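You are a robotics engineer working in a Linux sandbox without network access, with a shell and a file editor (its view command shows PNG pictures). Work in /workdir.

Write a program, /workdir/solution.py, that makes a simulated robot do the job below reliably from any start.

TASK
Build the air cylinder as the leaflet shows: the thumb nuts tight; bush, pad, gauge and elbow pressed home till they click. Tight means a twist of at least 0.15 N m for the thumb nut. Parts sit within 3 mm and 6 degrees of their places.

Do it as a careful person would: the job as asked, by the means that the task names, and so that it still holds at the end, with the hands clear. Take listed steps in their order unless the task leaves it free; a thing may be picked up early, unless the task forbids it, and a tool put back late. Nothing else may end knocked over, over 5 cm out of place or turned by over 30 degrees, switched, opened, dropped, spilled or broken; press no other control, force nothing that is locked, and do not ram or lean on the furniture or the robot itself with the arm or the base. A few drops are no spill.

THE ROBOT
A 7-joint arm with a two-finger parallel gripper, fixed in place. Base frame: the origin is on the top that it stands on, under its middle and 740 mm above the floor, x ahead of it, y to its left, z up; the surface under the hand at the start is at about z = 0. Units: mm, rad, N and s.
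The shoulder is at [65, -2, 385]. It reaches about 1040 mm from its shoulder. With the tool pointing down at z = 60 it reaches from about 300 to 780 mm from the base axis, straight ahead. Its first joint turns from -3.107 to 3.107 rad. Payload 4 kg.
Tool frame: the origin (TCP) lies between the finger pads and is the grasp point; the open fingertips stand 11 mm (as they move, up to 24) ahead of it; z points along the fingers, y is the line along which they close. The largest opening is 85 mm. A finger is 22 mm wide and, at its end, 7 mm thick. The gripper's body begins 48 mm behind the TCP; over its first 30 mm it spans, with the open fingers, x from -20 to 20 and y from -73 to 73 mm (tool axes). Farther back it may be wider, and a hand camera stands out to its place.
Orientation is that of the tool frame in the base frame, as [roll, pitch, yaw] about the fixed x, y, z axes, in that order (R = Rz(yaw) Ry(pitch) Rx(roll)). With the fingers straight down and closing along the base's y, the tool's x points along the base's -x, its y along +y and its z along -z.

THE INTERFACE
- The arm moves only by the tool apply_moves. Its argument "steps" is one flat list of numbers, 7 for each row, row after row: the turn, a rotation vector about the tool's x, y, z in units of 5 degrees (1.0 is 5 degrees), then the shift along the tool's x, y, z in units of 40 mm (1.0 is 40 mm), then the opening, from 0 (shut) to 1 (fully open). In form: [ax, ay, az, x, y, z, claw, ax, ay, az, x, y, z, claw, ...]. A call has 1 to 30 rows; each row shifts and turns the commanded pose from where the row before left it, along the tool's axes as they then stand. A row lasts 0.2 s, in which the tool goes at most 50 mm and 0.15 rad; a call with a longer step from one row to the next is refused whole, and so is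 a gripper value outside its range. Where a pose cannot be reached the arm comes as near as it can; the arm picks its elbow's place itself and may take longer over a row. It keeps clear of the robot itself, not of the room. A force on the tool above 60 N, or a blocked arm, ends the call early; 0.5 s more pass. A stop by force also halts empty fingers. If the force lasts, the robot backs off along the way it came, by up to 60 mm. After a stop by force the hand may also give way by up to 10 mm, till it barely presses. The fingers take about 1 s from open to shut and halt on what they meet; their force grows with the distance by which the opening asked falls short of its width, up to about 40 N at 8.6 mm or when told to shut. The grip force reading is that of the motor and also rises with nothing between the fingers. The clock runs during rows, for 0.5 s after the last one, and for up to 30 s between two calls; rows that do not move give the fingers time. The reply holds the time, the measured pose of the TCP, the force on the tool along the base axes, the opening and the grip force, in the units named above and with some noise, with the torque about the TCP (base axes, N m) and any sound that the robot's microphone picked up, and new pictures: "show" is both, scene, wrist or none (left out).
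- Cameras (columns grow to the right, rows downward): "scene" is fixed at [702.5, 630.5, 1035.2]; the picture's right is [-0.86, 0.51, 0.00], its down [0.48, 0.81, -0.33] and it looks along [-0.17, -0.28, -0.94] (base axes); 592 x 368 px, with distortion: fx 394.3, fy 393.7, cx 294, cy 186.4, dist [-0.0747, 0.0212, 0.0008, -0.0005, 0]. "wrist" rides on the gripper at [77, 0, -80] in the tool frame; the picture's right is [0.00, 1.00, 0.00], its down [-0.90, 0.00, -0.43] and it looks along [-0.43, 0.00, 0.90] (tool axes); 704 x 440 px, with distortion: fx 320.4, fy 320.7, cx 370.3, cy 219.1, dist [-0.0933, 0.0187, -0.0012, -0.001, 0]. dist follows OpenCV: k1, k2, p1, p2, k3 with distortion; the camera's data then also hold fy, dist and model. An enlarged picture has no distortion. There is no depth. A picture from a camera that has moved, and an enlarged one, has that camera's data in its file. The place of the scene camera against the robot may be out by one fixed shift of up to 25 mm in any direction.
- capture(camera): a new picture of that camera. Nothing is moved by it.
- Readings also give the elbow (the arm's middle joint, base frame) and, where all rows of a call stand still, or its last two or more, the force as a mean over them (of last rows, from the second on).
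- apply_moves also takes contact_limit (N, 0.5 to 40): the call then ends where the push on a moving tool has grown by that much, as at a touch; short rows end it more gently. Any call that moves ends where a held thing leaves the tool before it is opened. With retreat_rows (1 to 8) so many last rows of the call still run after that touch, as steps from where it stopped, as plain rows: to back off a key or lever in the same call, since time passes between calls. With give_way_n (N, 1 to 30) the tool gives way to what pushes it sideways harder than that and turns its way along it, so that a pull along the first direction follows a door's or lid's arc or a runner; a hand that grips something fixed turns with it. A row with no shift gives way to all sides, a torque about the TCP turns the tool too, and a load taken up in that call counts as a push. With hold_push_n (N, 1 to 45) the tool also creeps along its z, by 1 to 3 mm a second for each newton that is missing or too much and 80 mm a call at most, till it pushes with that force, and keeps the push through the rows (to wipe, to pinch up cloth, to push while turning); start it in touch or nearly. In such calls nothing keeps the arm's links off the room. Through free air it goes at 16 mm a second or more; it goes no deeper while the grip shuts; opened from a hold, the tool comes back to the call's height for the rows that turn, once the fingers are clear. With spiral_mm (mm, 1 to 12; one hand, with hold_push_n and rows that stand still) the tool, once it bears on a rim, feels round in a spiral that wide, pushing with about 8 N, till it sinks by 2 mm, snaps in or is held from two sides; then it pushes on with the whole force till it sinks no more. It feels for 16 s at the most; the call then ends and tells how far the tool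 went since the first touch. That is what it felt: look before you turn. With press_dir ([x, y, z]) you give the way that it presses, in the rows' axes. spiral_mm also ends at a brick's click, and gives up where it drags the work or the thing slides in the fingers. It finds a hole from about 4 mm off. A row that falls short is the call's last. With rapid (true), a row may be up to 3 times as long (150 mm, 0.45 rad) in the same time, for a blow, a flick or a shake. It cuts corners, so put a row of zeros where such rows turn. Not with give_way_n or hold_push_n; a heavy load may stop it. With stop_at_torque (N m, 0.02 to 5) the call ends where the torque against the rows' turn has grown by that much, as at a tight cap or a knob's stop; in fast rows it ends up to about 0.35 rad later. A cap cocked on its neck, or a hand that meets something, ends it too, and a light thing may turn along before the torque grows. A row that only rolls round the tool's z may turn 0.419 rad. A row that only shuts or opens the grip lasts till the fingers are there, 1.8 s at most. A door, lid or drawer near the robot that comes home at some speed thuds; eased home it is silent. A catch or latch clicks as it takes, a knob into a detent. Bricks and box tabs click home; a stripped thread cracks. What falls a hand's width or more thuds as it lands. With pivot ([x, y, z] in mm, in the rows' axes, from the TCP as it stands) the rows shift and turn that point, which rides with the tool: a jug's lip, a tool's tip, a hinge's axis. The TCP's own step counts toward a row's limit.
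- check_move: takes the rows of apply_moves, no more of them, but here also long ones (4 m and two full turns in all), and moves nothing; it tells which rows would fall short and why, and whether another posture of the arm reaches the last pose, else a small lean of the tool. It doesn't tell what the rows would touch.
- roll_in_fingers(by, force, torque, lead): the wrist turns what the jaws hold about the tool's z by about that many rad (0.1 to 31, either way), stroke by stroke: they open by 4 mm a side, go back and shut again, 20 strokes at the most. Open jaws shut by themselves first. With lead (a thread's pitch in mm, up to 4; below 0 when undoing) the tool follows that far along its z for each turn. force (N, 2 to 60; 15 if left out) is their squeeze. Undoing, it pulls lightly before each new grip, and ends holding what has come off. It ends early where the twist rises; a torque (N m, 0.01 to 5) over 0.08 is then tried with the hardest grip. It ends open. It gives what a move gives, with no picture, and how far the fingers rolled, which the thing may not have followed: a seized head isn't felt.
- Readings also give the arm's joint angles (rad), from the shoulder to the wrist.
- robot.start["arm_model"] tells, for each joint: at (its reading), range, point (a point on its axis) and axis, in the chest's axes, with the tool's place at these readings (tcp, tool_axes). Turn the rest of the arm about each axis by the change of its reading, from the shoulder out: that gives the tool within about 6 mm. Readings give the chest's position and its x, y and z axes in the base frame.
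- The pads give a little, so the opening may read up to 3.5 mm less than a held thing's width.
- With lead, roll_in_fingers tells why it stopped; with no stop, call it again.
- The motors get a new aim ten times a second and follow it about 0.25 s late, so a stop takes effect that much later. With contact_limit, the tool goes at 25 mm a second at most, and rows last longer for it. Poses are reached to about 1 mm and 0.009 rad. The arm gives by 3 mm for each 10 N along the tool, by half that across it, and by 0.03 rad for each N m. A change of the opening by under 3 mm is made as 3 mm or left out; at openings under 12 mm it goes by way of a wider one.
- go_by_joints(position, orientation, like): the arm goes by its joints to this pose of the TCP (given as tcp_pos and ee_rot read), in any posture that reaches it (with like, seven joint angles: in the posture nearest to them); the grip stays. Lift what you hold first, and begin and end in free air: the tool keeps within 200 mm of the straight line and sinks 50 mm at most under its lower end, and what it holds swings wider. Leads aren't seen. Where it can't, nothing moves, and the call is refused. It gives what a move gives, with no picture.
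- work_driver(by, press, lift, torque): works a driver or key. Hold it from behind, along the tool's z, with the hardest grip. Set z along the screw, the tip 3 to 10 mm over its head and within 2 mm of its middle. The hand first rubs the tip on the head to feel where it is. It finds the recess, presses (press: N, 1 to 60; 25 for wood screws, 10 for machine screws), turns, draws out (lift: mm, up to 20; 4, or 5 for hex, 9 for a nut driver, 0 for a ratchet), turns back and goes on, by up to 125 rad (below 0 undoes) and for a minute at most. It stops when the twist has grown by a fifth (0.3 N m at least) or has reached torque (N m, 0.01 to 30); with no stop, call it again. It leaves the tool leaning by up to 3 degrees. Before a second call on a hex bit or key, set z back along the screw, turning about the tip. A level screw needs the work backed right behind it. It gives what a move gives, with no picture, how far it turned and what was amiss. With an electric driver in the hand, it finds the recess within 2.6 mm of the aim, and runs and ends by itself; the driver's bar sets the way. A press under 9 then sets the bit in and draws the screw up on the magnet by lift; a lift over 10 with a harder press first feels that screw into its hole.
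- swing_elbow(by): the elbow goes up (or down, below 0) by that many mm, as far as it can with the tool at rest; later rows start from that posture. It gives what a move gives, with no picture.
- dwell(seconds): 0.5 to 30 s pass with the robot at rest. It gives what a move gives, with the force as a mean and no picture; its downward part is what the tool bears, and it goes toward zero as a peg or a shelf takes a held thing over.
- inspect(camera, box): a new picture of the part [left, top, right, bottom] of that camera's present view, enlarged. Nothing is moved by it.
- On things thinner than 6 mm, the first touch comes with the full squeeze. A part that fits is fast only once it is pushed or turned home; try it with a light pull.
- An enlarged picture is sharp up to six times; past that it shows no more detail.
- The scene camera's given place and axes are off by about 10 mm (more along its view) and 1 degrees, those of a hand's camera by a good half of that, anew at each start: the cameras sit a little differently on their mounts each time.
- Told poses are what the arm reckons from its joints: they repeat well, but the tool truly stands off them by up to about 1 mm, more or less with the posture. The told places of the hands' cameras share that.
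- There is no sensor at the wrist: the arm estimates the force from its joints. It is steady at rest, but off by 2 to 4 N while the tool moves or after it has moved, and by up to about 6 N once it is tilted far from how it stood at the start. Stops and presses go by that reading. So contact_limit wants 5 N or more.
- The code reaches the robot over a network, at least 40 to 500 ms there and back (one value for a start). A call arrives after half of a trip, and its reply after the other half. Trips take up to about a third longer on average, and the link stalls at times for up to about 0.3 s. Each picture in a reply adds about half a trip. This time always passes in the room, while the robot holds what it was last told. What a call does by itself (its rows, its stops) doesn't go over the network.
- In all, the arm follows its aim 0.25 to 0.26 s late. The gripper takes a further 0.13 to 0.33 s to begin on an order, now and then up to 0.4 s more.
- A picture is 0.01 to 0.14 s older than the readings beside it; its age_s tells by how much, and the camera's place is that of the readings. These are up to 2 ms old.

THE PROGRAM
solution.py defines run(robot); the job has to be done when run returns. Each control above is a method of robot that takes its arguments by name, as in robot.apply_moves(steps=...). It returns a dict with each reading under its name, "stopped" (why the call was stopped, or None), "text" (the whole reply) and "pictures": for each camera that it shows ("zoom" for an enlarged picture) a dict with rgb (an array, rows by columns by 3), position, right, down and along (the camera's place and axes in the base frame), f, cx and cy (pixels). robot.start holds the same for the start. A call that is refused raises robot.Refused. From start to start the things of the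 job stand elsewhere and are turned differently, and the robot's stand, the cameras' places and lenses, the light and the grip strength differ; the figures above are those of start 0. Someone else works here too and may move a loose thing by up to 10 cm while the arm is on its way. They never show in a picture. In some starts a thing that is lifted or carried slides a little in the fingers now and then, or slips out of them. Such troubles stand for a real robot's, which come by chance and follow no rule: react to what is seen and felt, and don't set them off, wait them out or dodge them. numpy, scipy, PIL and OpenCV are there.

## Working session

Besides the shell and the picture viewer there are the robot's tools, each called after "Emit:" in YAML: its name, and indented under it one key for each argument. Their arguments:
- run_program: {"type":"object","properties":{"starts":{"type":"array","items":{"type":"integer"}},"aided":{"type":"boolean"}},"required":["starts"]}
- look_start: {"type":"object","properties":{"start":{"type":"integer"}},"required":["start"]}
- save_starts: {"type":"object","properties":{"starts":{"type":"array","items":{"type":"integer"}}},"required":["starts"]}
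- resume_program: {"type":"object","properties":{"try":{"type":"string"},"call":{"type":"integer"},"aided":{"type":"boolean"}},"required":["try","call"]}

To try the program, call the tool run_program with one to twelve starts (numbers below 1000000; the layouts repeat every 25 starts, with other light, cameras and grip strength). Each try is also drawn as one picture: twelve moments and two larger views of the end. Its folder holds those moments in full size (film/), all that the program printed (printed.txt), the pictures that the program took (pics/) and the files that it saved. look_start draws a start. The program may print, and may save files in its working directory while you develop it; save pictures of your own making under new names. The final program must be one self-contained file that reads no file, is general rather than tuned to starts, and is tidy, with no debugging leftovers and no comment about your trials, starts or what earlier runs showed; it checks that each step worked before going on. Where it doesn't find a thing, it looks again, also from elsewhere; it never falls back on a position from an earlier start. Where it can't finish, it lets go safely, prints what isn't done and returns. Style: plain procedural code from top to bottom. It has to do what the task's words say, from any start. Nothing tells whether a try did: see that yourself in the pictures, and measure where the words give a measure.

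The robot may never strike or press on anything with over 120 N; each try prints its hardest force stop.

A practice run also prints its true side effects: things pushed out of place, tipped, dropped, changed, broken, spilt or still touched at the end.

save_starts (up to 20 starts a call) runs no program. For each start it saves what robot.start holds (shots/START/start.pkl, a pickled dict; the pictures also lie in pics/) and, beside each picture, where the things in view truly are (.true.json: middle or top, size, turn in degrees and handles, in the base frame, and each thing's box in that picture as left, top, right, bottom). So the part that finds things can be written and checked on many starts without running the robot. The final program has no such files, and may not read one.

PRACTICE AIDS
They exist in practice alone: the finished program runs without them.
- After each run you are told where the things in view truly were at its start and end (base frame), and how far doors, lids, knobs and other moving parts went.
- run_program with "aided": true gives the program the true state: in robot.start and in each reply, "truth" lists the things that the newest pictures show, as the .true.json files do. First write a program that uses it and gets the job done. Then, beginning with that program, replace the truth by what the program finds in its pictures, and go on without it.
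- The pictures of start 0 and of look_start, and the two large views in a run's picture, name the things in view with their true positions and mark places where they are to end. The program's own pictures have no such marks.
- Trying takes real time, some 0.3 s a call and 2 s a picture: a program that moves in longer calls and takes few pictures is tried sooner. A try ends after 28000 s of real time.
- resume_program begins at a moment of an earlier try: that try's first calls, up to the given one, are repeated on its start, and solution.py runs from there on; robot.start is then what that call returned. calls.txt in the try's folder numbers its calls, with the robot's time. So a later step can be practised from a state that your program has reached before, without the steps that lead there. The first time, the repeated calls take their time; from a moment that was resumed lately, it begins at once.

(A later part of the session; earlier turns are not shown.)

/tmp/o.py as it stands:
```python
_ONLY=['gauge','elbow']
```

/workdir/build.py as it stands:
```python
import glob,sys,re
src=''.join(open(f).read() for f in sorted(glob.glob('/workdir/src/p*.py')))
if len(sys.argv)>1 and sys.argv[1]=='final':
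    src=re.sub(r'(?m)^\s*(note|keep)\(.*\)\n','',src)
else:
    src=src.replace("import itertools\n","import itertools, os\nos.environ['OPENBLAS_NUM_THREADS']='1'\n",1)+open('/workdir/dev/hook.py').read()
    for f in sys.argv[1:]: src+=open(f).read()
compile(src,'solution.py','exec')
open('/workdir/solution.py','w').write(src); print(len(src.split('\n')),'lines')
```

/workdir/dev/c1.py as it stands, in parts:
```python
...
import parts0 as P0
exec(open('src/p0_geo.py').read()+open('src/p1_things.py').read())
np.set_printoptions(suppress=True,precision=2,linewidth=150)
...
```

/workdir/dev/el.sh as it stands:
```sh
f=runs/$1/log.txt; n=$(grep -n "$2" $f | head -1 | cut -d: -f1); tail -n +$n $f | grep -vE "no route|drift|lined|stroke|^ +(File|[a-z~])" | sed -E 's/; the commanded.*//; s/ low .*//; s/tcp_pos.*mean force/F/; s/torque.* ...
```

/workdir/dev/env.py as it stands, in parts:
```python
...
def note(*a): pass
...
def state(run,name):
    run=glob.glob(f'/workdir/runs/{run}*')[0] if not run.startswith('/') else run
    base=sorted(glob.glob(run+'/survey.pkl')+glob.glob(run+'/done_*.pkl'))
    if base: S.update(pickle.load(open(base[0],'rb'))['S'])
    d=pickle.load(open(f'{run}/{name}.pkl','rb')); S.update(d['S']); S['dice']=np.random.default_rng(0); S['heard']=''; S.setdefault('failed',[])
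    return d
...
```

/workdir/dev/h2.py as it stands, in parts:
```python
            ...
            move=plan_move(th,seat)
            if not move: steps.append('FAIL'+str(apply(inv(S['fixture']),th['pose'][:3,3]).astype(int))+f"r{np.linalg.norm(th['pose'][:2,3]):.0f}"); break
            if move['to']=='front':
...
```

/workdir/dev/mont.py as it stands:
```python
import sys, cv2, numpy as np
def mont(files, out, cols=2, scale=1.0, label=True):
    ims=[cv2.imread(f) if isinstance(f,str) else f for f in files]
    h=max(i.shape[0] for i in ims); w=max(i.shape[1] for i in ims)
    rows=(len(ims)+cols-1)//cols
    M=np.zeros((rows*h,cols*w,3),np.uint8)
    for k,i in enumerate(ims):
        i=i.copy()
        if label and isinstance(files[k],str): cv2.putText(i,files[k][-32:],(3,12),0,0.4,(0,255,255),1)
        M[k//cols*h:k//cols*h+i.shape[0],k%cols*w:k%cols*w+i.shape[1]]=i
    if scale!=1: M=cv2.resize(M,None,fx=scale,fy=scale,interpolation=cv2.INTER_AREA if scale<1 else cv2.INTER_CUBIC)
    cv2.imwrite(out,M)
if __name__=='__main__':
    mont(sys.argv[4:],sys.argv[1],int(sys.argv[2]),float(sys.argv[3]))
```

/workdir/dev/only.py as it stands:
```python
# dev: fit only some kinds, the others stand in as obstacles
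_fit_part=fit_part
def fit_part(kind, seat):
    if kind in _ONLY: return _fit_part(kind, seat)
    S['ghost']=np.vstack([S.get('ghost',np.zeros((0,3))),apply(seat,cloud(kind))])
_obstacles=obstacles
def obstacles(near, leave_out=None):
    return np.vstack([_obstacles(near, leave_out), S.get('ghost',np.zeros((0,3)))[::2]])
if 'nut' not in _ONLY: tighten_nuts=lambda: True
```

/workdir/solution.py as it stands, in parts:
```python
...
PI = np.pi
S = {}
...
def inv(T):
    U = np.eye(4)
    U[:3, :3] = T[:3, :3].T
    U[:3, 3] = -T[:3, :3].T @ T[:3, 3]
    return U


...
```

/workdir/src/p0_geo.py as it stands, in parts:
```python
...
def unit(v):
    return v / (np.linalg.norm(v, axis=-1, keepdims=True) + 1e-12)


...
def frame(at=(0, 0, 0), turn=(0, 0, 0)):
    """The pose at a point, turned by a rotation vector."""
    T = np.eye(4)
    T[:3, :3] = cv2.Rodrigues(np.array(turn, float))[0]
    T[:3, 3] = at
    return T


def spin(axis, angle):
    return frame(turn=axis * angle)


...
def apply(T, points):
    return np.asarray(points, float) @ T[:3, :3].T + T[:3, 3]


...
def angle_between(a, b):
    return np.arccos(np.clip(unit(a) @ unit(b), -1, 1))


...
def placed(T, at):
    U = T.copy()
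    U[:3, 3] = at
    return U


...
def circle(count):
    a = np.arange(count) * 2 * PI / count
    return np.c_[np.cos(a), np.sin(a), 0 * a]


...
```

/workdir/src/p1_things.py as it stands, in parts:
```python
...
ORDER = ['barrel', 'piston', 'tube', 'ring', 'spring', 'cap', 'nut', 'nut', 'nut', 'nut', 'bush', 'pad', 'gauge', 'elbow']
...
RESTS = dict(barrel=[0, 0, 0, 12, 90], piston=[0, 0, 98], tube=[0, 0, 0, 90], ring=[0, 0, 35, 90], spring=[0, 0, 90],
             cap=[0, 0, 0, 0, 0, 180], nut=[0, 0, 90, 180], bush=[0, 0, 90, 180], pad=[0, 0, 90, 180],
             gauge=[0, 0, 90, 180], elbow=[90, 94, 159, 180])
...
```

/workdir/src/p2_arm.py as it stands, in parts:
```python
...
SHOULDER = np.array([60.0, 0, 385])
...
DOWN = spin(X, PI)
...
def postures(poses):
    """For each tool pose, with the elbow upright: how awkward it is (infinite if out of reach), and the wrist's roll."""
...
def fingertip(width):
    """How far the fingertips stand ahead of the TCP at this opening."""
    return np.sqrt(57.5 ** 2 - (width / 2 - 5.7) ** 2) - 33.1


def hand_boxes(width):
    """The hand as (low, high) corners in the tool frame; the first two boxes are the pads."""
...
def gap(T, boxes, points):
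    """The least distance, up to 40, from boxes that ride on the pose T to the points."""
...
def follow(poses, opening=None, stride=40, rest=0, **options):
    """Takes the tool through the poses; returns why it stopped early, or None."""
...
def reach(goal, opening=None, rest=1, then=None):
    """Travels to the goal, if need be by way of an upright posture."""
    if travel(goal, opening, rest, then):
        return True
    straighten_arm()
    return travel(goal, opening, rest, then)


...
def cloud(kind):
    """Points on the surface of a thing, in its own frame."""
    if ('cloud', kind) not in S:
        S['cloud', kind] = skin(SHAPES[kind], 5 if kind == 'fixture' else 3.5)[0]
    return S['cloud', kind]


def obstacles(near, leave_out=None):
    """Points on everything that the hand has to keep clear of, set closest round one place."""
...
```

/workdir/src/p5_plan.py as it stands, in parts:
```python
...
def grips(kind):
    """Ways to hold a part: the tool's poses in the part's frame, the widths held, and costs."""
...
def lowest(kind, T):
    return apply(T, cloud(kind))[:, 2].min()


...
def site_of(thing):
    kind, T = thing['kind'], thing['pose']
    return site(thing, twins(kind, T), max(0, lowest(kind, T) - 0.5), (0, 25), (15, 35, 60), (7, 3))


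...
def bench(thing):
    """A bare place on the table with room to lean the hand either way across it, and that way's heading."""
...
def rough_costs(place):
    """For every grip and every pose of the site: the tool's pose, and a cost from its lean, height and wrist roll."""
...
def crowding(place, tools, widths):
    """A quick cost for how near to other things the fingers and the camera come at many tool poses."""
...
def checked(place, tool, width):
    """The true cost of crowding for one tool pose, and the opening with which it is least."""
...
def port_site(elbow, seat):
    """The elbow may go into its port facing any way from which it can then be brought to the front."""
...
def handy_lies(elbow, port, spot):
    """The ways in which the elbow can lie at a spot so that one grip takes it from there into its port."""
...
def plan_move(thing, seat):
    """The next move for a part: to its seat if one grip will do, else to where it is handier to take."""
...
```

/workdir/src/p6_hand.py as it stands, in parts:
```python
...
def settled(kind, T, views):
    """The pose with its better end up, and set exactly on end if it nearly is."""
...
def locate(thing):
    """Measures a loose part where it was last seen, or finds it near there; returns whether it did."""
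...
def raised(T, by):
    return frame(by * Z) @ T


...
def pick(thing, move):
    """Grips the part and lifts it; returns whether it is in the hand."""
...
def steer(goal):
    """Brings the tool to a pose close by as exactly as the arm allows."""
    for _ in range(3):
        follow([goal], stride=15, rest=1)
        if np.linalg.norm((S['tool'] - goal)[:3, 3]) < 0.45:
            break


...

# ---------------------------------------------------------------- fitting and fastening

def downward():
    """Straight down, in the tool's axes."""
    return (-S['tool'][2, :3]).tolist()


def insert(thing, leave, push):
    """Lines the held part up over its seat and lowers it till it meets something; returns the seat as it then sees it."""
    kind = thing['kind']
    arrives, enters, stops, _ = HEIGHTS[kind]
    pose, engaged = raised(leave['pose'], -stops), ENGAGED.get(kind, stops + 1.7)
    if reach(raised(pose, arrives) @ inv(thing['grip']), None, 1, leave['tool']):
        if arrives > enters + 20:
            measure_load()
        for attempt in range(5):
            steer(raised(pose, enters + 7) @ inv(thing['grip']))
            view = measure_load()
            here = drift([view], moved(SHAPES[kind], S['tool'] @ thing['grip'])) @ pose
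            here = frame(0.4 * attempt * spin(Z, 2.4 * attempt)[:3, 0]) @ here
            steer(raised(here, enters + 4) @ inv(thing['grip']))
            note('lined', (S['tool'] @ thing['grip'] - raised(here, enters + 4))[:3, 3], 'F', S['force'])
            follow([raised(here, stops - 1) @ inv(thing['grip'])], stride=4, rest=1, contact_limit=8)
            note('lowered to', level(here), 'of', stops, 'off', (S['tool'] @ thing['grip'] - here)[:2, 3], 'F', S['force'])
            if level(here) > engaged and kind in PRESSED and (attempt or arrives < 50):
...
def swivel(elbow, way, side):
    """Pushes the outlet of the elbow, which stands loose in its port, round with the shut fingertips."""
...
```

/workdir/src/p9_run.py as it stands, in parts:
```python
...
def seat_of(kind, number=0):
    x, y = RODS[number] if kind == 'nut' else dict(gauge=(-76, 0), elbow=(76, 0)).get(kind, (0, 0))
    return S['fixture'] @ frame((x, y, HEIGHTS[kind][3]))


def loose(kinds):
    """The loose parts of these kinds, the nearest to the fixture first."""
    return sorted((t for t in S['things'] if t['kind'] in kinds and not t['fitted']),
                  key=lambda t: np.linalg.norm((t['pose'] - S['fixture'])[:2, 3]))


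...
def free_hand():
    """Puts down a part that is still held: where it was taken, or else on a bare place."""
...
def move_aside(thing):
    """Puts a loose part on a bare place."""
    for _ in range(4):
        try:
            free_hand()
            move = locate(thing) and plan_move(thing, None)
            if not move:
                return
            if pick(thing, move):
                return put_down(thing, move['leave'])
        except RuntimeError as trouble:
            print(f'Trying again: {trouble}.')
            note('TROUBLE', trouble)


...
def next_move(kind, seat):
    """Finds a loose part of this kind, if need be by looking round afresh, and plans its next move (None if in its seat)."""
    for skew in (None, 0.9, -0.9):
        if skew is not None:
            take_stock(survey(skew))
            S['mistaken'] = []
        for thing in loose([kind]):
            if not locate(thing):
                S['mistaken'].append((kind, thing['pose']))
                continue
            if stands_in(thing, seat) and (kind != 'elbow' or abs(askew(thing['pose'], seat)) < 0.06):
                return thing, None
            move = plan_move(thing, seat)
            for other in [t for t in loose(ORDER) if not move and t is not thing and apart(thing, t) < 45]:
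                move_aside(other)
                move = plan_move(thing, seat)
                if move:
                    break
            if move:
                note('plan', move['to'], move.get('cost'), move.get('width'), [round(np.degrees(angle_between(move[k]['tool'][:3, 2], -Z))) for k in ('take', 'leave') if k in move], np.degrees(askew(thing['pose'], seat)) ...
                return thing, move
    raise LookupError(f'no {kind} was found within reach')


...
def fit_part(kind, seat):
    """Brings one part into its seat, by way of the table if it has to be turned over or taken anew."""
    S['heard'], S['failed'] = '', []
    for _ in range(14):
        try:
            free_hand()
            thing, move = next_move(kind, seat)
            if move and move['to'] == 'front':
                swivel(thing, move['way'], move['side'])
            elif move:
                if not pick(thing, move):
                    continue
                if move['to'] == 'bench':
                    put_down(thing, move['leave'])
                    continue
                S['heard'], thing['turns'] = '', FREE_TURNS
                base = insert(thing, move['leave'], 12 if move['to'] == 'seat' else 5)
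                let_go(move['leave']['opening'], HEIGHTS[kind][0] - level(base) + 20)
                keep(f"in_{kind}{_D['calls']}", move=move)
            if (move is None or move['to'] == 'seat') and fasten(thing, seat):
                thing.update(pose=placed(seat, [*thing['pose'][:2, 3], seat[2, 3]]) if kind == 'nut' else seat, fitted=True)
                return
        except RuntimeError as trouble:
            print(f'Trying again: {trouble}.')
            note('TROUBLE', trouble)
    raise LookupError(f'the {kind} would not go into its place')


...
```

```bash
cd /workdir && python3 - <<'E'
def sub(p,a,b,n=1):
    s=open(p).read(); assert s.count(a)>=1,(p,a); s=s.replace(a,b,n); open(p,'w').write(s)
p='src/p1_things.py'
sub(p,"nut=[0, 0, 90, 180], bush=[0, 0, 90, 180]","nut=[0, 0, 68, 90, 180], bush=[0, 0, 73, 90, 180]")
p='src/p5_plan.py'
s=open(p).read()
s+='''

def fingertips_on(point, shift, points):
    """The most upright pose of the shut fingertips on a point from which they have room to make a shift; or None."""
    boxes, options = hand_boxes(0), [(-np.inf, None)]
    for lean, bearing, twist in itertools.product(np.arange(7) * 0.19, np.arange(24) * PI / 12, np.arange(4) * PI / 2):
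        R = spin(Z, bearing) @ spin(Y, lean) @ spin(Z, twist) @ DOWN
        T = placed(R, point) @ frame(np.sign(R[2, :3].round(3)) * (11, 6.8, 0) - fingertip(0) * Z)
        way = [frame(step) @ T for step in (0 * Z, shift / 2, shift, 25 * Z)]
        if 1 - lean > max(merit_ for merit_, _ in options) and postures(way)[0].max() < 0.5:
            room = min(gap(U, boxes, points) for U in way)
            options += [(min(room, 6) / 6 - lean, T)] if room > 0.4 and not any(np.allclose(T, U, atol=0.1) for U in S['failed']) else []
    return max(options, key=lambda option: option[0])[1]


def plan_drag(thing):
    """How the fingertips, pressed on a part that no grip reaches, can draw it to a handier place."""
    pose, body = thing['pose'], apply(thing['pose'], cloud(thing['kind']))
    centre, points, offers = body.mean(0), obstacles(body.mean(0), thing), []
    walls, bare = cKDTree(points[points[:, 2] > body[:, 2].min() + 3]), cKDTree(S['bare'])
    for way, length in itertools.product(circle(20), (45, 90)):
        rooms = [walls.query(body + step * way)[0].min() for step in (0, 5, *range(15, length + 1, 15))]
        end = centre + length * way
        if min(rooms) > min(2, rooms[0] - 0.5):
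            offers.append((min(rooms[-1], 50) - max(0, np.linalg.norm(end) - 750) / 2 - bare.query(end)[0] / 2 - length / 5, length * way))
    crest, moves = body[body[:, 2] > body[np.linalg.norm((body - centre)[:, :2], axis=1) < 14, 2].max() - 1], []
    for _, shift in sorted(offers, key=lambda offer: -offer[0])[:10]:
        near = crest[np.argsort(np.linalg.norm(crest - centre + 4 * unit(shift), axis=1))[:3]]
        tool = fingertips_on(near.mean(0), shift, points)
        if tool is not None:
            thing['pose'] = frame(shift) @ pose
            handy, thing['pose'] = plan_move(thing, None), pose
            moves.insert(0 if handy else len(moves), dict(to='open', tool=tool, shift=shift))
            if handy:
                break
    return moves[0] if moves else None
'''
open(p,'w').write(s)
p='src/p6_hand.py'
sub(p,"# ---------------------------------------------------------------- fitting and fastening\n\ndef downward():\n    \"\"\"Straight down, in the tool's axes.\"\"\"\n    return (-S['tool'][2, :3]).tolist()\n\n\n",
'''def downward():
    """Straight down, in the tool's axes."""
    return (-S['tool'][2, :3]).tolist()


def drag(thing, tool, shift):
    """Draws a part over the table under the shut fingertips."""
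    S['failed'].append(tool)
    if reach(raised(tool, 25), 0, 1, tool):
        steer(raised(tool, 8))
        follow([raised(tool, -5)], stride=3, rest=1, contact_limit=6)
        follow([], rest=4, hold_push_n=7, press_dir=downward())
        note('drag from', (S['tool'] - tool)[:3, 3], S['force'], shift)
        follow([frame(shift) @ S['tool']], stride=3, contact_limit=18)
        note('dragged', (S['tool'] - tool)[:3, 3], S['force'])
        thing['pose'] = frame((S['tool'] - tool)[:3, 3] * (0.8, 0.8, 0)) @ thing['pose']
        follow([raised(S['tool'], 30)], stride=8)


# ---------------------------------------------------------------- fitting and fastening

''')
p='src/p9_run.py'
sub(p,"""    for _ in range(4):
        try:
            free_hand()
            move = locate(thing) and plan_move(thing, None)
            if not move:
                return
            if pick(thing, move):
""","""    for _ in range(7):
        try:
            free_hand()
            move = locate(thing) and (plan_move(thing, None) or plan_drag(thing))
            if not move:
                return
            if move['to'] == 'open':
                drag(thing, move['tool'], move['shift'])
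            elif pick(thing, move):
""")
sub(p,"""                if move:
                    break
            if move:
""","""                if move:
                    break
            move = move or plan_drag(thing)
            if move:
""")
sub(p,"""                swivel(thing, move['way'], move['side'])
""","""                swivel(thing, move['way'], move['side'])
            elif move and move['to'] == 'open':
                drag(thing, move['tool'], move['shift'])
""")
p='dev/h2.py'
sub(p,"            if not move: steps","            if not move:\n                m=plan_drag(th)\n                if m: steps.append('DRAG%s@%d'%((m['shift']@S['fixture'][:3,:3]).astype(int)[:2],np.degrees(angle_between(m['tool'][:3,2],-Z)))); th['pose']=frame(m['shift'])@th['pose']; continue\n            if not move: steps")
E
cat > /tmp/e.py <<'E'
__name__='x'
exec(open('/workdir/dev/k2.py').read())
for k,kind in ((5,'nut'),(13,'elbow'),(18,'elbow'),(21,'nut')):
    d=state(f'030_start{k}','drag0'); S['failed']=[]
    th=loose([kind])[0] if k in (5,13) else max(loose([kind]),key=lambda t:np.linalg.norm(t['pose'][:2,3]))
    for i in range(3):
        t=time.time(); m=plan_drag(th)
        print(k,m and ((m['shift']@S['fixture'][:3,:3]).astype(int)[:2],np.degrees(angle_between(m['tool'][:3,2],-Z))),round(time.time()-t))
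        if not m: break
        th['pose']=frame(m['shift'])@th['pose']; mv=plan_move(th,None); print('   ->',mv and mv['cost'])
        if mv: break
E
python3 /tmp/e.py
```

```text
5 (array([-27,  85]), np.float64(32.65859432263573)) 6
   -> 1.2542432366804779
13 (array([-36, -26]), np.float64(0.00011459665254114654)) 9
   -> 3.034952008222291
18 (array([-42,  13]), np.float64(43.54479243006313)) 2
   -> 5.005342009303442
21 (array([-13, -88]), np.float64(43.54479243006313)) 2
   -> 2.189269079611711
```

```bash
cd /workdir
echo "_ONLY=['elbow']" > /tmp/o.py; python3 build.py /tmp/o.py dev/only.py
```

```text
2021 lines
```

Emit:
run_program:
  starts: [3,9,13,17,18,19,22]
  aided: true

```text
start 3: the program ran to its end; ended at 422 s after 212 calls; force stops 0; side effects: none; picture: runs/031_start3/film.png
truly, at the start (base frame, mm): clear barrel middle [322.0, -164.0, 44.0], turned 158.0 degrees; piston middle [503.0, 21.0, 66.0], turned -49.0 degrees; stop tube middle [686.0, -106.0, 10.0], turned -84.0 degrees; bumper ring middle [462.0, 193.0, 5.0], turned 177.0 degrees; return spring middle [672.0, -173.0, 22.0], turned 20.0 degrees; front cap middle [631.0, -364.0, 28.0], turned -37.0 degrees; thumb nut middle [473.0, -182.0, 11.0], turned -59.0 degrees; thumb nut middle [445.0, -289.0, 11.0], turned 126.0 degrees; thumb nut middle [585.0, -435.0, 11.0], turned -103.0 degrees; thumb nut middle [688.0, -296.0, 20.0], turned -164.0 degrees; guide bush middle [465.0, 5.0, 13.0], turned 84.0 degrees; rod pad middle [591.0, -513.0, 10.0], turned 68.0 degrees; small gauge middle [857.0, -358.0, 17.0], turned 142.0 degrees; port elbow middle [841.0, -226.0, 19.0], turned 131.0 degrees; air cylinder leaflet middle [753.0, 81.0, 133.0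], turned -46.0 degrees; piston board middle [327.0, -75.0, 14.0], turned -59.0 degrees
truly, at the end (base frame, mm): clear barrel middle [322.0, -164.0, 44.0], turned 158.0 degrees; piston middle [503.0, 21.0, 66.0], turned -49.0 degrees; stop tube middle [686.0, -106.0, 10.0], turned -84.0 degrees; bumper ring middle [462.0, 193.0, 5.0], turned 177.0 degrees; return spring middle [672.0, -173.0, 22.0], turned 20.0 degrees; front cap middle [631.0, -364.0, 28.0], turned -37.0 degrees; thumb nut middle [473.0, -182.0, 11.0], turned -59.0 degrees; thumb nut middle [445.0, -289.0, 11.0], turned 126.0 degrees; thumb nut middle [585.0, -435.0, 11.0], turned -103.0 degrees; thumb nut middle [688.0, -296.0, 20.0], turned -164.0 degrees; guide bush middle [465.0, 5.0, 13.0], turned 84.0 degrees; rod pad middle [591.0, -513.0, 10.0], turned 68.0 degrees; small gauge middle [857.0, -358.0, 17.0], turned 142.0 degrees; port elbow middle [614.0, -229.0, 39.0], turned -44.0 degrees; nut board middle [727.0, -321.0, 11.0], turned -45.0 degrees; air cylinder leaflet middle [753.0, 81.0, 133.0], turned -46.0 degrees
The air cylinder is built.

start 9: the program ran to its end; ended at 363 s after 158 calls; force stops 0; side effects: none; picture: runs/031_start9/film.png
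truly, at the start (base frame, mm): clear barrel middle [606.0, -7.0, 35.0], turned 53.0 degrees; piston middle [474.0, 74.0, 66.0], turned -21.0 degrees; stop tube middle [300.0, 20.0, 19.0], turned -98.0 degrees; bumper ring middle [510.0, -287.0, 5.0], turned 177.0 degrees; return spring middle [439.0, -194.0, 22.0], turned -1.0 degrees; front cap middle [912.0, -233.0, 18.0], turned -12.0 degrees; thumb nut middle [716.0, -511.0, 11.0], turned -30.0 degrees; thumb nut middle [465.0, -245.0, 11.0], turned -159.0 degrees; thumb nut middle [607.0, -93.0, 11.0], turned -16.0 degrees; thumb nut middle [649.0, -220.0, 19.0], turned 117.0 degrees; guide bush middle [330.0, 66.0, 22.0], turned -21.0 degrees; rod pad middle [673.0, -288.0, 19.0], turned -138.0 degrees; small gauge middle [688.0, -172.0, 17.0], turned -163.0 degrees; port elbow middle [573.0, -444.0, 19.0], turned -143.0 degrees; piston board middle [332.0, -55.0, 14.0], turned -33.0 degrees
truly, at the end (base frame, mm): clear barrel middle [606.0, -7.0, 35.0], turned 53.0 degrees; piston middle [474.0, 74.0, 66.0], turned -21.0 degrees; stop tube middle [300.0, 20.0, 19.0], turned -98.0 degrees; bumper ring middle [510.0, -287.0, 5.0], turned 177.0 degrees; return spring middle [439.0, -194.0, 22.0], turned -1.0 degrees; front cap middle [912.0, -233.0, 18.0], turned -12.0 degrees; thumb nut middle [716.0, -511.0, 11.0], turned -30.0 degrees; thumb nut middle [465.0, -245.0, 11.0], turned -159.0 degrees; thumb nut middle [607.0, -93.0, 11.0], turned -16.0 degrees; thumb nut middle [649.0, -220.0, 19.0], turned 117.0 degrees; guide bush middle [330.0, 66.0, 22.0], turned -21.0 degrees; rod pad middle [673.0, -288.0, 19.0], turned -138.0 degrees; small gauge middle [688.0, -172.0, 17.0], turned -163.0 degrees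; port elbow middle [614.0, -229.0, 39.0], turned -45.0 degrees; nut board middle [745.0, -303.0, 11.0], turned -45.0 degrees; air cylinder leaflet middle [787.0, 45.0, 133.0], turned -46.0 degrees
The air cylinder is built.

start 13: the program ran to its end; ended at 347 s after 172 calls; force stops 0; side effects: none; picture: runs/031_start13/film.png
truly, at the start (base frame, mm): clear barrel middle [65.0, -256.0, 35.0], turned 12.0 degrees; piston middle [465.0, -154.0, 66.0], turned -105.0 degrees; stop tube middle [376.0, -407.0, 10.0], turned -166.0 degrees; bumper ring middle [424.0, -375.0, 5.0], turned -2.0 degrees; return spring middle [156.0, -470.0, 22.0], turned 35.0 degrees; front cap middle [339.0, -605.0, 26.0], turned -32.0 degrees; thumb nut middle [179.0, -555.0, 11.0], turned -67.0 degrees; thumb nut middle [269.0, -826.0, 11.0], turned -170.0 degrees; thumb nut middle [382.0, -473.0, 11.0], turned -82.0 degrees; thumb nut middle [126.0, -719.0, 11.0], turned -166.0 degrees; guide bush middle [167.0, -411.0, 13.0], turned -87.0 degrees; rod pad middle [147.0, -819.0, 10.0], turned 77.0 degrees; small gauge middle [401.0, -744.0, 26.0], turned 38.0 degrees; port elbow middle [242.0, -409.0, 17.0], turned -115.0 degrees
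truly, at the end (base frame, mm): clear barrel middle [65.0, -256.0, 35.0], turned 12.0 degrees; piston middle [465.0, -154.0, 66.0], turned -105.0 degrees; stop tube middle [376.0, -407.0, 10.0], turned -166.0 degrees; bumper ring middle [424.0, -375.0, 5.0], turned -2.0 degrees; return spring middle [156.0, -470.0, 22.0], turned 35.0 degrees; front cap middle [339.0, -605.0, 26.0], turned -32.0 degrees; thumb nut middle [179.0, -555.0, 11.0], turned -67.0 degrees; thumb nut middle [269.0, -826.0, 11.0], turned -170.0 degrees; thumb nut middle [382.0, -473.0, 11.0], turned -82.0 degrees; thumb nut middle [126.0, -719.0, 11.0], turned -166.0 degrees; guide bush middle [167.0, -411.0, 13.0], turned -87.0 degrees; rod pad middle [147.0, -819.0, 10.0], turned 77.0 degrees; small gauge middle [401.0, -744.0, 26.0], turned 38.0 degrees; port elbow middle [272.0, -546.0, 39.0], turned -89.0 degrees; nut board middle [287.0, -692.0, 11.0], turned -90.0 degrees; piston board middle [287.0, -248.0, 14.0], turned -90.0 degrees
The air cylinder is built.

start 17: the program ran to its end; ended at 653 s after 360 calls; force stops 0; side effects: none; picture: runs/031_start17/film.png
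truly, at the start (base frame, mm): clear barrel middle [306.0, 210.0, 41.0], turned -50.0 degrees; piston middle [136.0, 476.0, 66.0], turned -47.0 degrees; stop tube middle [513.0, 152.0, 10.0], turned 68.0 degrees; bumper ring middle [474.0, 244.0, 13.0], turned -29.0 degrees; return spring middle [83.0, 379.0, 22.0], turned 163.0 degrees; front cap middle [524.0, 357.0, 18.0], turned -5.0 degrees; thumb nut middle [495.0, 434.0, 11.0], turned -11.0 degrees; thumb nut middle [425.0, 367.0, 11.0], turned 112.0 degrees; thumb nut middle [385.0, 225.0, 19.0], turned 62.0 degrees; thumb nut middle [689.0, 431.0, 11.0], turned -111.0 degrees; guide bush middle [277.0, 354.0, 22.0], turned -15.0 degrees; rod pad middle [441.0, 162.0, 10.0], turned 164.0 degrees; small gauge middle [683.0, 376.0, 26.0], turned -64.0 degrees; port elbow middle [748.0, 392.0, 9.0], turned 9.0 degrees
truly, at the end (base frame, mm): clear barrel middle [306.0, 210.0, 41.0], turned -50.0 degrees; piston middle [136.0, 476.0, 66.0], turned -47.0 degrees; stop tube middle [513.0, 152.0, 10.0], turned 68.0 degrees; bumper ring middle [543.0, 32.0, 5.0], turned 67.0 degrees; return spring middle [83.0, 379.0, 22.0], turned 163.0 degrees; front cap middle [524.0, 357.0, 18.0], turned -5.0 degrees; thumb nut middle [495.0, 434.0, 11.0], turned -11.0 degrees; thumb nut middle [425.0, 367.0, 11.0], turned 112.0 degrees; thumb nut middle [385.0, 225.0, 19.0], turned 62.0 degrees; thumb nut middle [689.0, 431.0, 11.0], turned -111.0 degrees; guide bush middle [277.0, 354.0, 22.0], turned -15.0 degrees; rod pad middle [441.0, 162.0, 10.0], turned 164.0 degrees; small gauge middle [683.0, 376.0, 26.0], turned -64.0 degrees; port elbow middle [487.0, -103.0, 9.0], turned 125.0 degrees; nut board middle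 [671.0, 258.0, 11.0], turned -11.0 degrees
Stopped: the elbow would not go into its place.
Not done: elbow.

start 18: the program ran to its end; ended at 678 s after 352 calls; force stops 0; side effects: none; picture: runs/031_start18/film.png
truly, at the start (base frame, mm): clear barrel middle [375.0, 391.0, 40.0], turned -82.0 degrees; piston middle [306.0, 81.0, 66.0], turned 172.0 degrees; stop tube middle [570.0, 409.0, 10.0], turned 0.0 degrees; bumper ring middle [499.0, 284.0, 10.0], turned 22.0 degrees; return spring middle [547.0, 46.0, 22.0], turned 113.0 degrees; front cap middle [665.0, 351.0, 17.0], turned -24.0 degrees; thumb nut middle [751.0, 48.0, 11.0], turned 123.0 degrees; thumb nut middle [538.0, 109.0, 11.0], turned -18.0 degrees; thumb nut middle [699.0, 68.0, 11.0], turned 79.0 degrees; thumb nut middle [566.0, 341.0, 11.0], turned 21.0 degrees; guide bush middle [479.0, 358.0, 13.0], turned 111.0 degrees; rod pad middle [774.0, 275.0, 19.0], turned -99.0 degrees; small gauge middle [833.0, 56.0, 17.0], turned -64.0 degrees; port elbow middle [866.0, 397.0, 9.0], turned 22.0 degrees
truly, at the end (base frame, mm): clear barrel middle [375.0, 391.0, 40.0], turned -82.0 degrees; piston middle [306.0, 81.0, 66.0], turned 172.0 degrees; stop tube middle [570.0, 409.0, 10.0], turned 0.0 degrees; bumper ring middle [542.0, -128.0, 5.0], turned 103.0 degrees; return spring middle [547.0, 46.0, 22.0], turned 113.0 degrees; front cap middle [665.0, 351.0, 17.0], turned -24.0 degrees; thumb nut middle [751.0, 48.0, 11.0], turned 123.0 degrees; thumb nut middle [538.0, 109.0, 11.0], turned -18.0 degrees; thumb nut middle [699.0, 68.0, 11.0], turned 79.0 degrees; thumb nut middle [566.0, 341.0, 11.0], turned 21.0 degrees; guide bush middle [479.0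, 358.0, 13.0], turned 111.0 degrees; rod pad middle [774.0, 275.0, 19.0], turned -99.0 degrees; small gauge middle [833.0, 56.0, 17.0], turned -64.0 degrees; port elbow middle [669.0, -105.0, 9.0], turned -148.0 degrees; nut board middle [828.0, 258.0, 11.0], turned -4.0 degrees
Trying again: the elbow slipped out of the fingers.
Stopped: the elbow would not go into its place.
Not done: elbow.

start 19: the program ran to its end; ended at 558 s after 329 calls; force stops 0; side effects: none; picture: runs/031_start19/film.png
truly, at the start (base frame, mm): clear barrel middle [348.0, 91.0, 44.0], turned 85.0 degrees; piston middle [482.0, 306.0, 66.0], turned -65.0 degrees; stop tube middle [315.0, 478.0, 10.0], turned -147.0 degrees; bumper ring middle [583.0, 317.0, 5.0], turned 12.0 degrees; return spring middle [554.0, 61.0, 22.0], turned 95.0 degrees; front cap middle [697.0, 275.0, 26.0], turned -76.0 degrees; thumb nut middle [881.0, 66.0, 11.0], turned 79.0 degrees; thumb nut middle [564.0, 116.0, 11.0], turned -134.0 degrees; thumb nut middle [476.0, 101.0, 11.0], turned -173.0 degrees; thumb nut middle [821.0, 354.0, 20.0], turned -136.0 degrees; guide bush middle [656.0, 182.0, 21.0], turned -129.0 degrees; rod pad middle [596.0, 371.0, 10.0], turned 131.0 degrees; small gauge middle [713.0, 105.0, 17.0], turned -70.0 degrees; port elbow middle [508.0, 198.0, 17.0], turned 33.0 degrees; piston board middle [319.0, 190.0, 14.0], turned 11.0 degrees
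truly, at the end (base frame, mm): clear barrel middle [348.0, 91.0, 44.0], turned 85.0 degrees; piston middle [482.0, 306.0, 66.0], turned -65.0 degrees; stop tube middle [315.0, 478.0, 10.0], turned -147.0 degrees; bumper ring middle [583.0, 317.0, 5.0], turned 12.0 degrees; return spring middle [554.0, 61.0, 22.0], turned 95.0 degrees; front cap middle [697.0, 275.0, 26.0], turned -76.0 degrees; thumb nut middle [881.0, 66.0, 11.0], turned 79.0 degrees; thumb nut middle [564.0, 116.0, 11.0], turned -134.0 degrees; thumb nut middle [476.0, 101.0, 11.0], turned -173.0 degrees; thumb nut middle [821.0, 354.0, 20.0], turned -136.0 degrees; guide bush middle [656.0, 182.0, 21.0], turned -129.0 degrees; rod pad middle [596.0, 371.0, 10.0], turned 131.0 degrees; small gauge middle [713.0, 105.0, 17.0], turned -70.0 degrees; port elbow middle [646.0, 221.0, 39.0], turned 0.0 degrees; nut board middle [792.0, 237.0, 11.0], turned 0.0 degrees; air cylinder leaflet middle [570.0, 532.0, 133.0], turned 0.0 degrees
Trying again: the elbow slipped out of the fingers.
The air cylinder is built.

start 22: the program ran to its end; ended at 24 s after 13 calls; force stops 0; side effects: pressed on the robot itself with the arm or base; picture: runs/031_start22/film.png
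truly, at the start (base frame, mm): clear barrel middle [665.0, 152.0, 40.0], turned -109.0 degrees; piston middle [794.0, 73.0, 66.0], turned -111.0 degrees; stop tube middle [847.0, 210.0, 19.0], turned 166.0 degrees; bumper ring middle [580.0, 462.0, 5.0], turned 22.0 degrees; return spring middle [464.0, 145.0, 22.0], turned 169.0 degrees; front cap middle [369.0, 223.0, 26.0], turned 179.0 degrees; thumb nut middle [446.0, 472.0, 11.0], turned -142.0 degrees; thumb nut middle [516.0, 392.0, 11.0], turned -131.0 degrees; thumb nut middle [279.0, 94.0, 11.0], turned 178.0 degrees; thumb nut middle [441.0, 318.0, 19.0], turned -89.0 degrees; guide bush middle [577.0, 391.0, 13.0], turned -138.0 degrees; rod pad middle [286.0, 400.0, 19.0], turned -89.0 degrees; small gauge middle [165.0, 286.0, 17.0], turned -166.0 degrees; port elbow middle [165.0, 189.0, 19.0], turned 147.0 degrees; air cylinder leaflet middle [528.0, -26.0, 133.0], turned 176.0 degrees
truly, at the end (base frame, mm): clear barrel middle [665.0, 152.0, 40.0], turned -109.0 degrees; piston middle [794.0, 73.0, 66.0], turned -111.0 degrees; stop tube middle [847.0, 210.0, 19.0], turned 166.0 degrees; bumper ring middle [580.0, 462.0, 5.0], turned 22.0 degrees; return spring middle [464.0, 145.0, 22.0], turned 169.0 degrees; front cap middle [369.0, 223.0, 26.0], turned 179.0 degrees; thumb nut middle [446.0, 472.0, 11.0], turned -142.0 degrees; thumb nut middle [516.0, 392.0, 11.0], turned -131.0 degrees; thumb nut middle [279.0, 94.0, 11.0], turned 178.0 degrees; thumb nut middle [441.0, 318.0, 19.0], turned -89.0 degrees; guide bush middle [577.0, 391.0, 13.0], turned -138.0 degrees; rod pad middle [286.0, 400.0, 19.0], turned -89.0 degrees; small gauge middle [165.0, 286.0, 17.0], turned -166.0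 degrees; port elbow middle [165.0, 189.0, 19.0], turned 147.0 degrees; air cylinder leaflet middle [528.0, -26.0, 133.0], turned 176.0 degrees
Stopped: the fixture was not found.
Not done: barrel, piston, tube, ring, spring, cap, nut, nut, nut, nut, bush, pad, gauge, elbow, tightening the thumb nuts.
```

```bash
cd /workdir; head -30 runs/031_start22/log.txt | cut -c1-420; cat runs/031_start22/calls.txt | cut -c1-200; head -8 runs/031_start17/log.txt | cut -c1-300
```

```text
[2 8s]   < go_by_joints the arm was blocked (forearm on the robot's body); the commanded pose is now the measured one q [-1.6 -0.2 -1.2  1.8 -0.2  1.3 -1. ] F [1.4 3.1 1. ] | the forearm leant on something, up to 197 N hardest press of base, trunk or arm so far: 193 N stops so far: 1 stopped: the arm was blocked (forearm on the robot's body); the commanded pose is now the measured one
[3 9s]   < go_by_joints the arm was blocked (forearm on the robot's body); the commanded pose is now the measured one q [-1.6 -0.2 -1.2  1.8 -0.2  1.3 -1. ] F [1.  1.8 1.5] | the forearm leant on something, up to 73 N hardest press of base, trunk or arm so far: 193 N stops so far: 2 stopped: the arm was blocked (forearm on the robot's body); the commanded pose is now the measured one
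[4 11s]   < go_by_joints the arm was blocked (forearm on the robot's body); the commanded pose is now the measured one q [-1.6 -0.2 -1.2  1.8 -0.2  1.3 -1. ] F [1.3 1.7 1.2] | the forearm leant on something, up to 68 N hardest press of base, trunk or arm so far: 193 N stops so far: 3 stopped: the arm was blocked (forearm on the robot's body); the commanded pose is now the measured one
[5 12s]   < go_by_joints the arm was blocked (forearm on the robot's body); the commanded pose is now the measured one q [-1.6 -0.2 -1.3  1.8 -0.1  1.3 -1. ] F [1.2 2.9 1.9] | the forearm leant on something, up to 60 N hardest press of base, trunk or arm so far: 193 N stops so far: 4 stopped: the arm was blocked (forearm on the robot's body); the commanded pose is now the measured one
[6 14s]   < go_by_joints the arm was blocked (forearm on the robot's body); the commanded pose is now the measured one q [-1.6 -0.2 -1.3  1.8 -0.1  1.3 -1. ] F [0.7 2.8 3.5] | the forearm leant on something, up to 157 N hardest press of base, trunk or arm so far: 193 N stops so far: 5 stopped: the arm was blocked (forearm on the robot's body); the commanded pose is now the measured one
[7 15s]   < go_by_joints the arm was blocked (forearm on the robot's body); the commanded pose is now the measured one q [-1.6 -0.2 -1.3  1.8 -0.1  1.3 -1. ] F [0.7 4.1 3.1] | the forearm leant on something, up to 73 N hardest press of base, trunk or arm so far: 193 N stops so far: 6 stopped: the arm was blocked (forearm on the robot's body); the commanded pose is now the measured one
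[8 16s]   < go_by_joints the arm was blocked (forearm on the robot's body); the commanded pose is now the measured one q [-1.6 -0.2 -1.3  1.8 -0.1  1.3 -1. ] F [0.2 3.7 2.9] | the forearm leant on something, up to 77 N hardest press of base, trunk or arm so far: 193 N stops so far: 7 stopped: the arm was blocked (forearm on the robot's body); the commanded pose is now the measured one
[9 18s]   < go_by_joints the arm was blocked (forearm on the robot's body); the commanded pose is now the measured one q [-1.7 -0.2 -1.3  1.8 -0.1  1.3 -1. ] F [1.1 4.9 2.7] | the forearm leant on something, up to 105 N hardest press of base, trunk or arm so far: 193 N stops so far: 8 stopped: the arm was blocked (forearm on the robot's body); the commanded pose is now the measured one
[10 19s]   < go_by_joints the arm was blocked (forearm on the robot's body); the commanded pose is now the measured one q [-1.7 -0.2 -1.3  1.8 -0.1  1.3 -1. ] F [0.6 1.  0.7] | the forearm leant on something, up to 63 N hardest press of base, trunk or arm so far: 193 N stops so far: 9 stopped: the arm was blocked (forearm on the robot's body); the commanded pose is now the measured one
[11 21s]   < go_by_joints the arm was blocked (forearm on the robot's body); the commanded pose is now the measured one q [-1.7 -0.2 -1.3  1.8 -0.1  1.3 -1. ] F [1.5 3.6 2. ] | the forearm leant on something, up to 146 N hardest press of base, trunk or arm so far: 193 N stops so far: 10 stopped: the arm was blocked (forearm on the robot's body); the commanded pose is now the measured one
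[12 22s]   < go_by_joints the arm was blocked (forearm on the robot's body); the commanded pose is now the measured one q [-1.7 -0.2 -1.3  1.8 -0.1  1.3 -1. ] F [1.  2.2 1.9] | the forearm leant on something, up to 57 N hardest press of base, trunk or arm so far: 193 N stops so far: 11 stopped: the arm was blocked (forearm on the robot's body); the commanded pose is now the measured one
[13 24s]   < go_by_joints the arm was blocked (forearm on the robot's body); the commanded pose is now the measured one q [-1.6 -0.2 -1.3  1.8 -0.1  1.3 -1. ] F [2.2 3.7 2.1] | the forearm leant on something, up to 89 N hardest press of base, trunk or arm so far: 193 N stops so far: 12 stopped: the arm was blocked (forearm on the robot's body); the commanded pose is now the measured one
[13 24s]     no route
[13 24s]     no route
[13 24s]     no route
[13 24s]     no route
[13 24s]     no route
[13 24s]     no route
[13 24s]     no route
[13 24s]     no route
[13 24s]     no route
[13 24s]     no route
[13 24s]     no route
[13 24s]     no route
[13 24s]     no route
[13 24s]     no route
[13 24s]     no route
[13 24s]     no route
[13 24s]     no route
[13 24s]     no route
1 1.4 s apply_moves
2 8.1 s go_by_joints
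3 9.3 s go_by_joints
4 10.6 s go_by_joints
5 11.8 s go_by_joints
6 13.7 s go_by_joints
7 15.0 s go_by_joints
8 16.3 s go_by_joints
9 17.6 s go_by_joints
10 19.4 s go_by_joints
11 21.0 s go_by_joints
12 22.2 s go_by_joints
13 23.8 s go_by_joints
[2 8s]   < go_by_joints None q [-0.2  0.3 -0.3  1.7  0.1  1.2  3. ] F [ 0.1  0.5 -1.5] | 
[4 11s] fixture [416.3 271.6   8.3] 0.78
[4 11s] white 140.46 77.55
[6 20s]   < go_by_joints None q [ 0.4  0.4 -0.   1.4  0.   1.3 -0. ] F [ 0.3  0.5 -0.4] | 
[8 25s] view [428.3 278.8   5.6] 0.73
[10 31s] view [417.3 282.8   7.1] 0.79
[12 35s] view [417.1 284.3   6.3] 0.66
[14 41s] view [419.9 276.9  -0.8] 0.67
```

```bash
cd /workdir && for k in 17 18; do echo == $k;  grep -E " (plan|pick|gripped|lowered|spiral|swivelled|dragged|TROUBLE|no way|check)" runs/031_start$k/log.txt | sed -E 's/tcp_pos.*//; s/ +/ /g; s/\.00//g; s/merit.*//; s/ off .*//' | cut -c1-90 | tail -n +4 | head -44; done
```

```text
== 17
[94 259s] plan bench 4.77 13 [25, 30] 15.67
[97 277s] pick elbow agree 0.81 
[100 282s] gripped 13.70 of 13
[115 306s] plan bench 2.04 37 [11, 16] 131.17
[117 310s] pick elbow agree 0.79 
[120 316s] gripped 36.80 of 37
[134 334s] plan bench 2.05 37 [11, 16] 126.63
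[136 337s] pick elbow agree 0.81 
[139 342s] gripped 36.80 of 37
[154 362s] plan bench 2.06 37 [11, 16] 127.48
[156 366s] pick elbow agree 0.81 
[159 370s] gripped 36.80 of 37
[172 388s] plan bench 2.05 37 [11, 16] 127.73
[174 391s] pick elbow agree 0.81 
[177 396s] gripped 36.80 of 37
[192 416s] plan bench 2.06 37 [11, 16] 126.57
[194 419s] pick elbow agree 0.83 
[197 424s] gripped 36.80 of 37
[210 441s] plan bench 2.06 37 [11, 16] 128.41
[212 444s] pick elbow agree 0.80 
[215 449s] gripped 36.80 of 37
[229 468s] plan bench 2.07 37 [11, 16] 127.08
[231 471s] pick elbow agree 0.85 
[234 476s] gripped 36.80 of 37
[248 495s] plan bench 2.05 37 [11, 16] 126.71
[250 499s] pick elbow agree 0.82 
[253 504s] gripped 36.80 of 37
[268 523s] plan bench 2.04 37 [11, 16] 127.09
[270 526s] pick elbow agree 0.80 
[273 532s] gripped 36.80 of 37
[288 551s] plan bench 2.05 37 [11, 16] 127
[290 554s] pick elbow agree 0.83 
[293 560s] gripped 36.80 of 37
[308 579s] plan bench 2.05 37 [11, 16] 127.33
[310 583s] pick elbow agree 0.83 
[313 588s] gripped 36.80 of 37
[328 607s] plan bench 2.05 37 [11, 16] 126.34
[330 611s] pick elbow agree 0.83 
[333 616s] gripped 36.80 of 37
[346 633s] plan bench 2.07 37 [11, 16] 122.86
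[348 637s] pick elbow agree 0.79 
[351 642s] gripped 36.80 of 37
== 18
[95 228s] dragged [-41. 14.3 -1.3] [ 2.8 -0.4 6.4]
[100 239s] plan bench 4.93 37 [40, 40] 26.28
[102 248s] pick elbow agree 0.89 
[105 254s] gripped 36.80 of 37
[120 285s] plan bench 1.93 37 [7, 7] -124.15
[122 292s] pick elbow agree 0.84 
[125 297s] gripped 36.80 of 37
[139 318s] plan bench 3.85 18.60 [41, 45] 142.41
[141 324s] pick elbow agree 0.84 
[144 329s] gripped 16.40 of 18.60
[159 356s] plan bench 3.76 18.60 [45, 41] -95.64
[161 363s] pick elbow agree 0.83 
[164 368s] gripped 16.40 of 18.60
[181 398s] plan bench 1.65 37 [6, 4] -146.86
[183 402s] pick elbow agree 0.82 
[186 407s] gripped 36.80 of 37
[201 425s] plan bench 1.65 37 [7, 4] -149.98
[203 429s] pick elbow agree 0.77 
[206 434s] gripped 36.80 of 37
[209 440s] TROUBLE the elbow slipped out of the fingers
[217 454s] plan bench 2.37 37 [11, 11] -30.97
[220 464s] pick elbow agree 0.85 
[223 470s] gripped 36.80 of 37
[238 496s] plan bench 3.85 18.60 [41, 45] 145.24
[240 503s] pick elbow agree 0.83 
[243 508s] gripped 16.40 of 18.60
[258 536s] plan bench 3.83 18.60 [45, 41] -95.37
[260 544s] pick elbow agree 0.84 
[263 548s] gripped 16.40 of 18.60
[276 571s] plan bench 1.66 37 [7, 4] -153.64
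[278 575s] pick elbow agree 0.78 
[281 580s] gripped 36.80 of 37
[296 598s] plan bench 1.65 37 [7, 4] -152.10
[298 602s] pick elbow agree 0.77 
[301 608s] gripped 36.80 of 37
[316 626s] plan bench 1.65 37 [7, 4] -148.55
[318 631s] pick elbow agree 0.78 
[321 636s] gripped 36.80 of 37
[336 655s] plan bench 1.65 37 [7, 4] -151.76
[338 660s] pick elbow agree 0.79 
[341 665s] gripped 36.80 of 37
```

View /workdir/runs/031_start22/film.png

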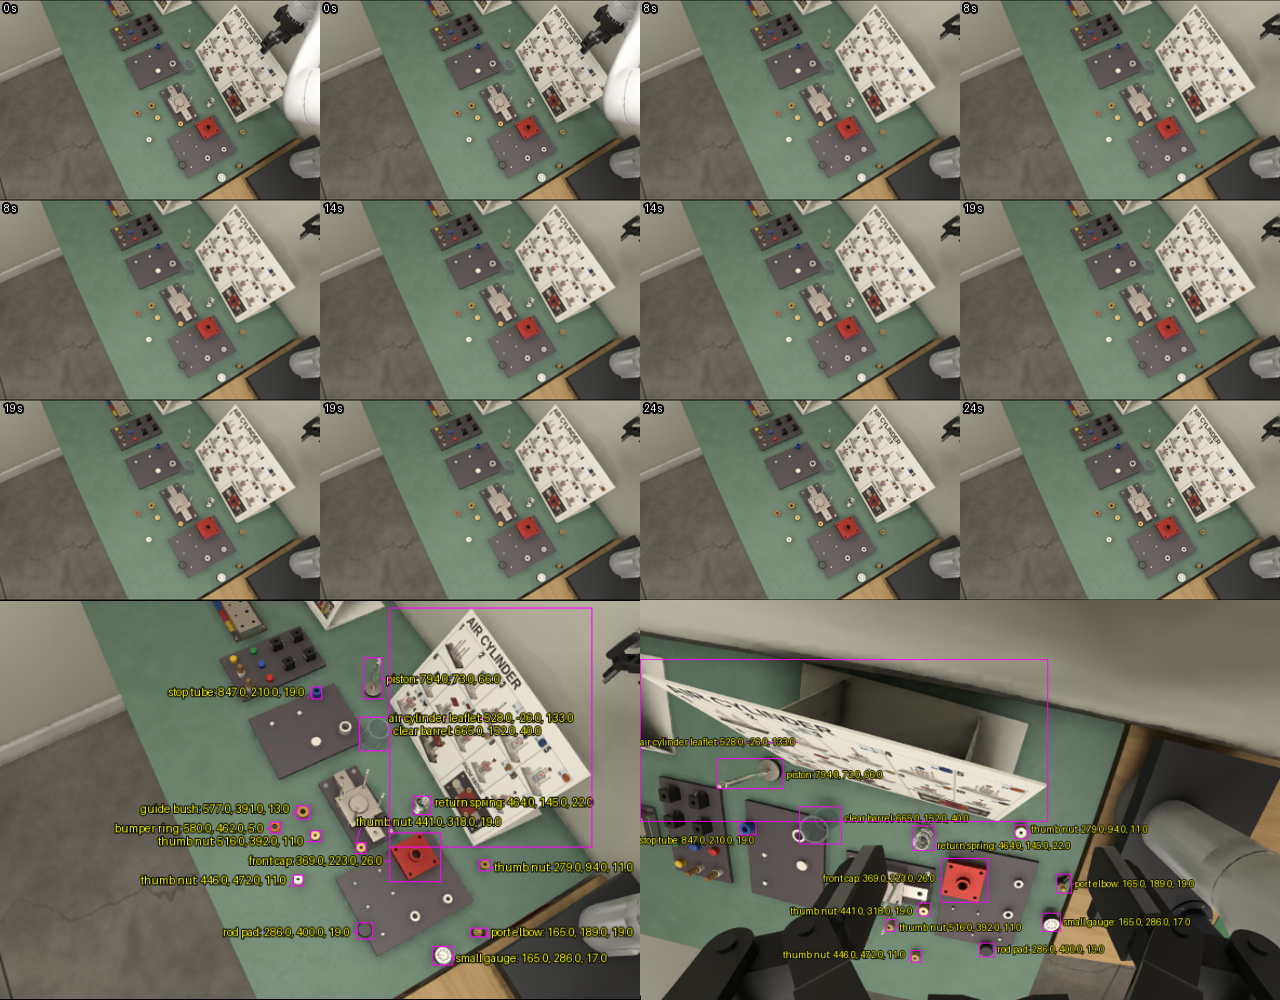

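```bash
cd /workdir && cat > /tmp/c.py <<'E'
exec(open('/workdir/dev/env.py').read())
for run,name in (('031_start17','locate134'),('031_start18','locate181')):
    d=state(run,name); S['table']=0
    S['ghost']=np.vstack([apply(seat_of(k,ORDER[:i].count(k)),cloud(k)) for i,k in enumerate(ORDER[:-1])])
    S['clutter']=np.vstack([S['clutter'],S['ghost'][::2]])
    th=loose(['elbow'])[0]; seat=seat_of('elbow')
    th['pose']=settled('elbow',max(d['found'],key=lambda f:f[0])[1],d['views'])
    print(run,'base',apply(inv(S['fixture']),SHOULDER),'yaws',np.degrees([min(S['yaws']),max(S['yaws'])]),'low',lowest('elbow',th['pose']),'\n',th['pose'][:3])
    print([(t['kind'],apply(inv(S['fixture']),t['pose'][:3,3]).astype(int).tolist()) for t in loose(ORDER)[:5]])
    holds,widths,own=grips('elbow')
    pl=port_site(th,seat); t1,c1=rough_costs(pl)
    st=site_of(th); t0,c0=rough_costs(st); g=np.flatnonzero(np.isfinite(c0[:,0])&np.isfinite(c1.min(1)))
    cr=crowding(st,t0[g,0],widths[g])
    for j,c in zip(g,cr):
        f=np.flatnonzero(np.isfinite(c1[j]))
        print('  ',widths[j],int(np.degrees(angle_between(t0[j,0][:3,2],-Z))),np.isfinite(c),np.isfinite(checked(st,t0[j,0],widths[j])[0]),len(f),[int(np.degrees(S['yaws'][i])) for i in f if np.isfinite(checked(pl,t1[j,i],widths[j])[0])])
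    for _ in range(2): sp=bench(th); print(sp,handy_lies(th,pl,sp))
E
python3 /tmp/c.py
```

```text
031_start17 base [-358.55 -278.45  385.45] yaws [-30. 180.] low 0.08016996458717429 
 [[ -0.07   0.98   0.21 481.39]
 [  0.1   -0.2    0.97 -97.53]
 [  0.99   0.09  -0.08  10.69]]
[('nut', [-34, -51, 8]), ('nut', [4, 92, 0]), ('pad', [20, -115, 0]), ('cap', [103, 80, 1]), ('barrel', [-123, -67, 7])]
   10.0 38 True True 7 []
(array([486.21, -79.4 ,  -0.45]), np.float64(1.3866059291817674)) [(0, 0), (0, 3.141592653589793), (3.141592653589793, 0), (3.141592653589793, 3.141592653589793)]
(array([474.13, -99.35,  -0.45]), np.float64(1.3353385674090918)) [(0, 0), (0, 3.141592653589793), (3.141592653589793, 0), (3.141592653589793, 3.141592653589793)]
031_start18 base [-510.13 -228.28  385.27] yaws [-30. 180.] low -0.016341567476544583 
 [[  -0.09   -0.99    0.14  655.61]
 [  -0.06    0.15    0.99 -114.32]
 [  -0.99    0.08   -0.07   10.41]]
[('nut', [-3, 118, 0]), ('nut', [-31, -116, 0]), ('cap', [95, 124, 0]), ('bush', [-90, 132, 0]), ('spring', [-22, -180, 0])]
   18.6 34 True True 4 []
   18.6 34 True True 4 []
   18.6 34 True True 4 []
   18.6 34 True True 4 []
   18.6 49 True True 7 []
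   10.0 34 True True 4 []
   10.0 38 True True 5 []
(array([658.04, -68.53,  -0.27]), np.float64(1.456694579462258)) [(0, 0), (3.141592653589793, 0)]
(array([678.06, -52.56,  -0.27]), np.float64(1.4859566536497533)) [(0, 0), (3.141592653589793, 0)]
```

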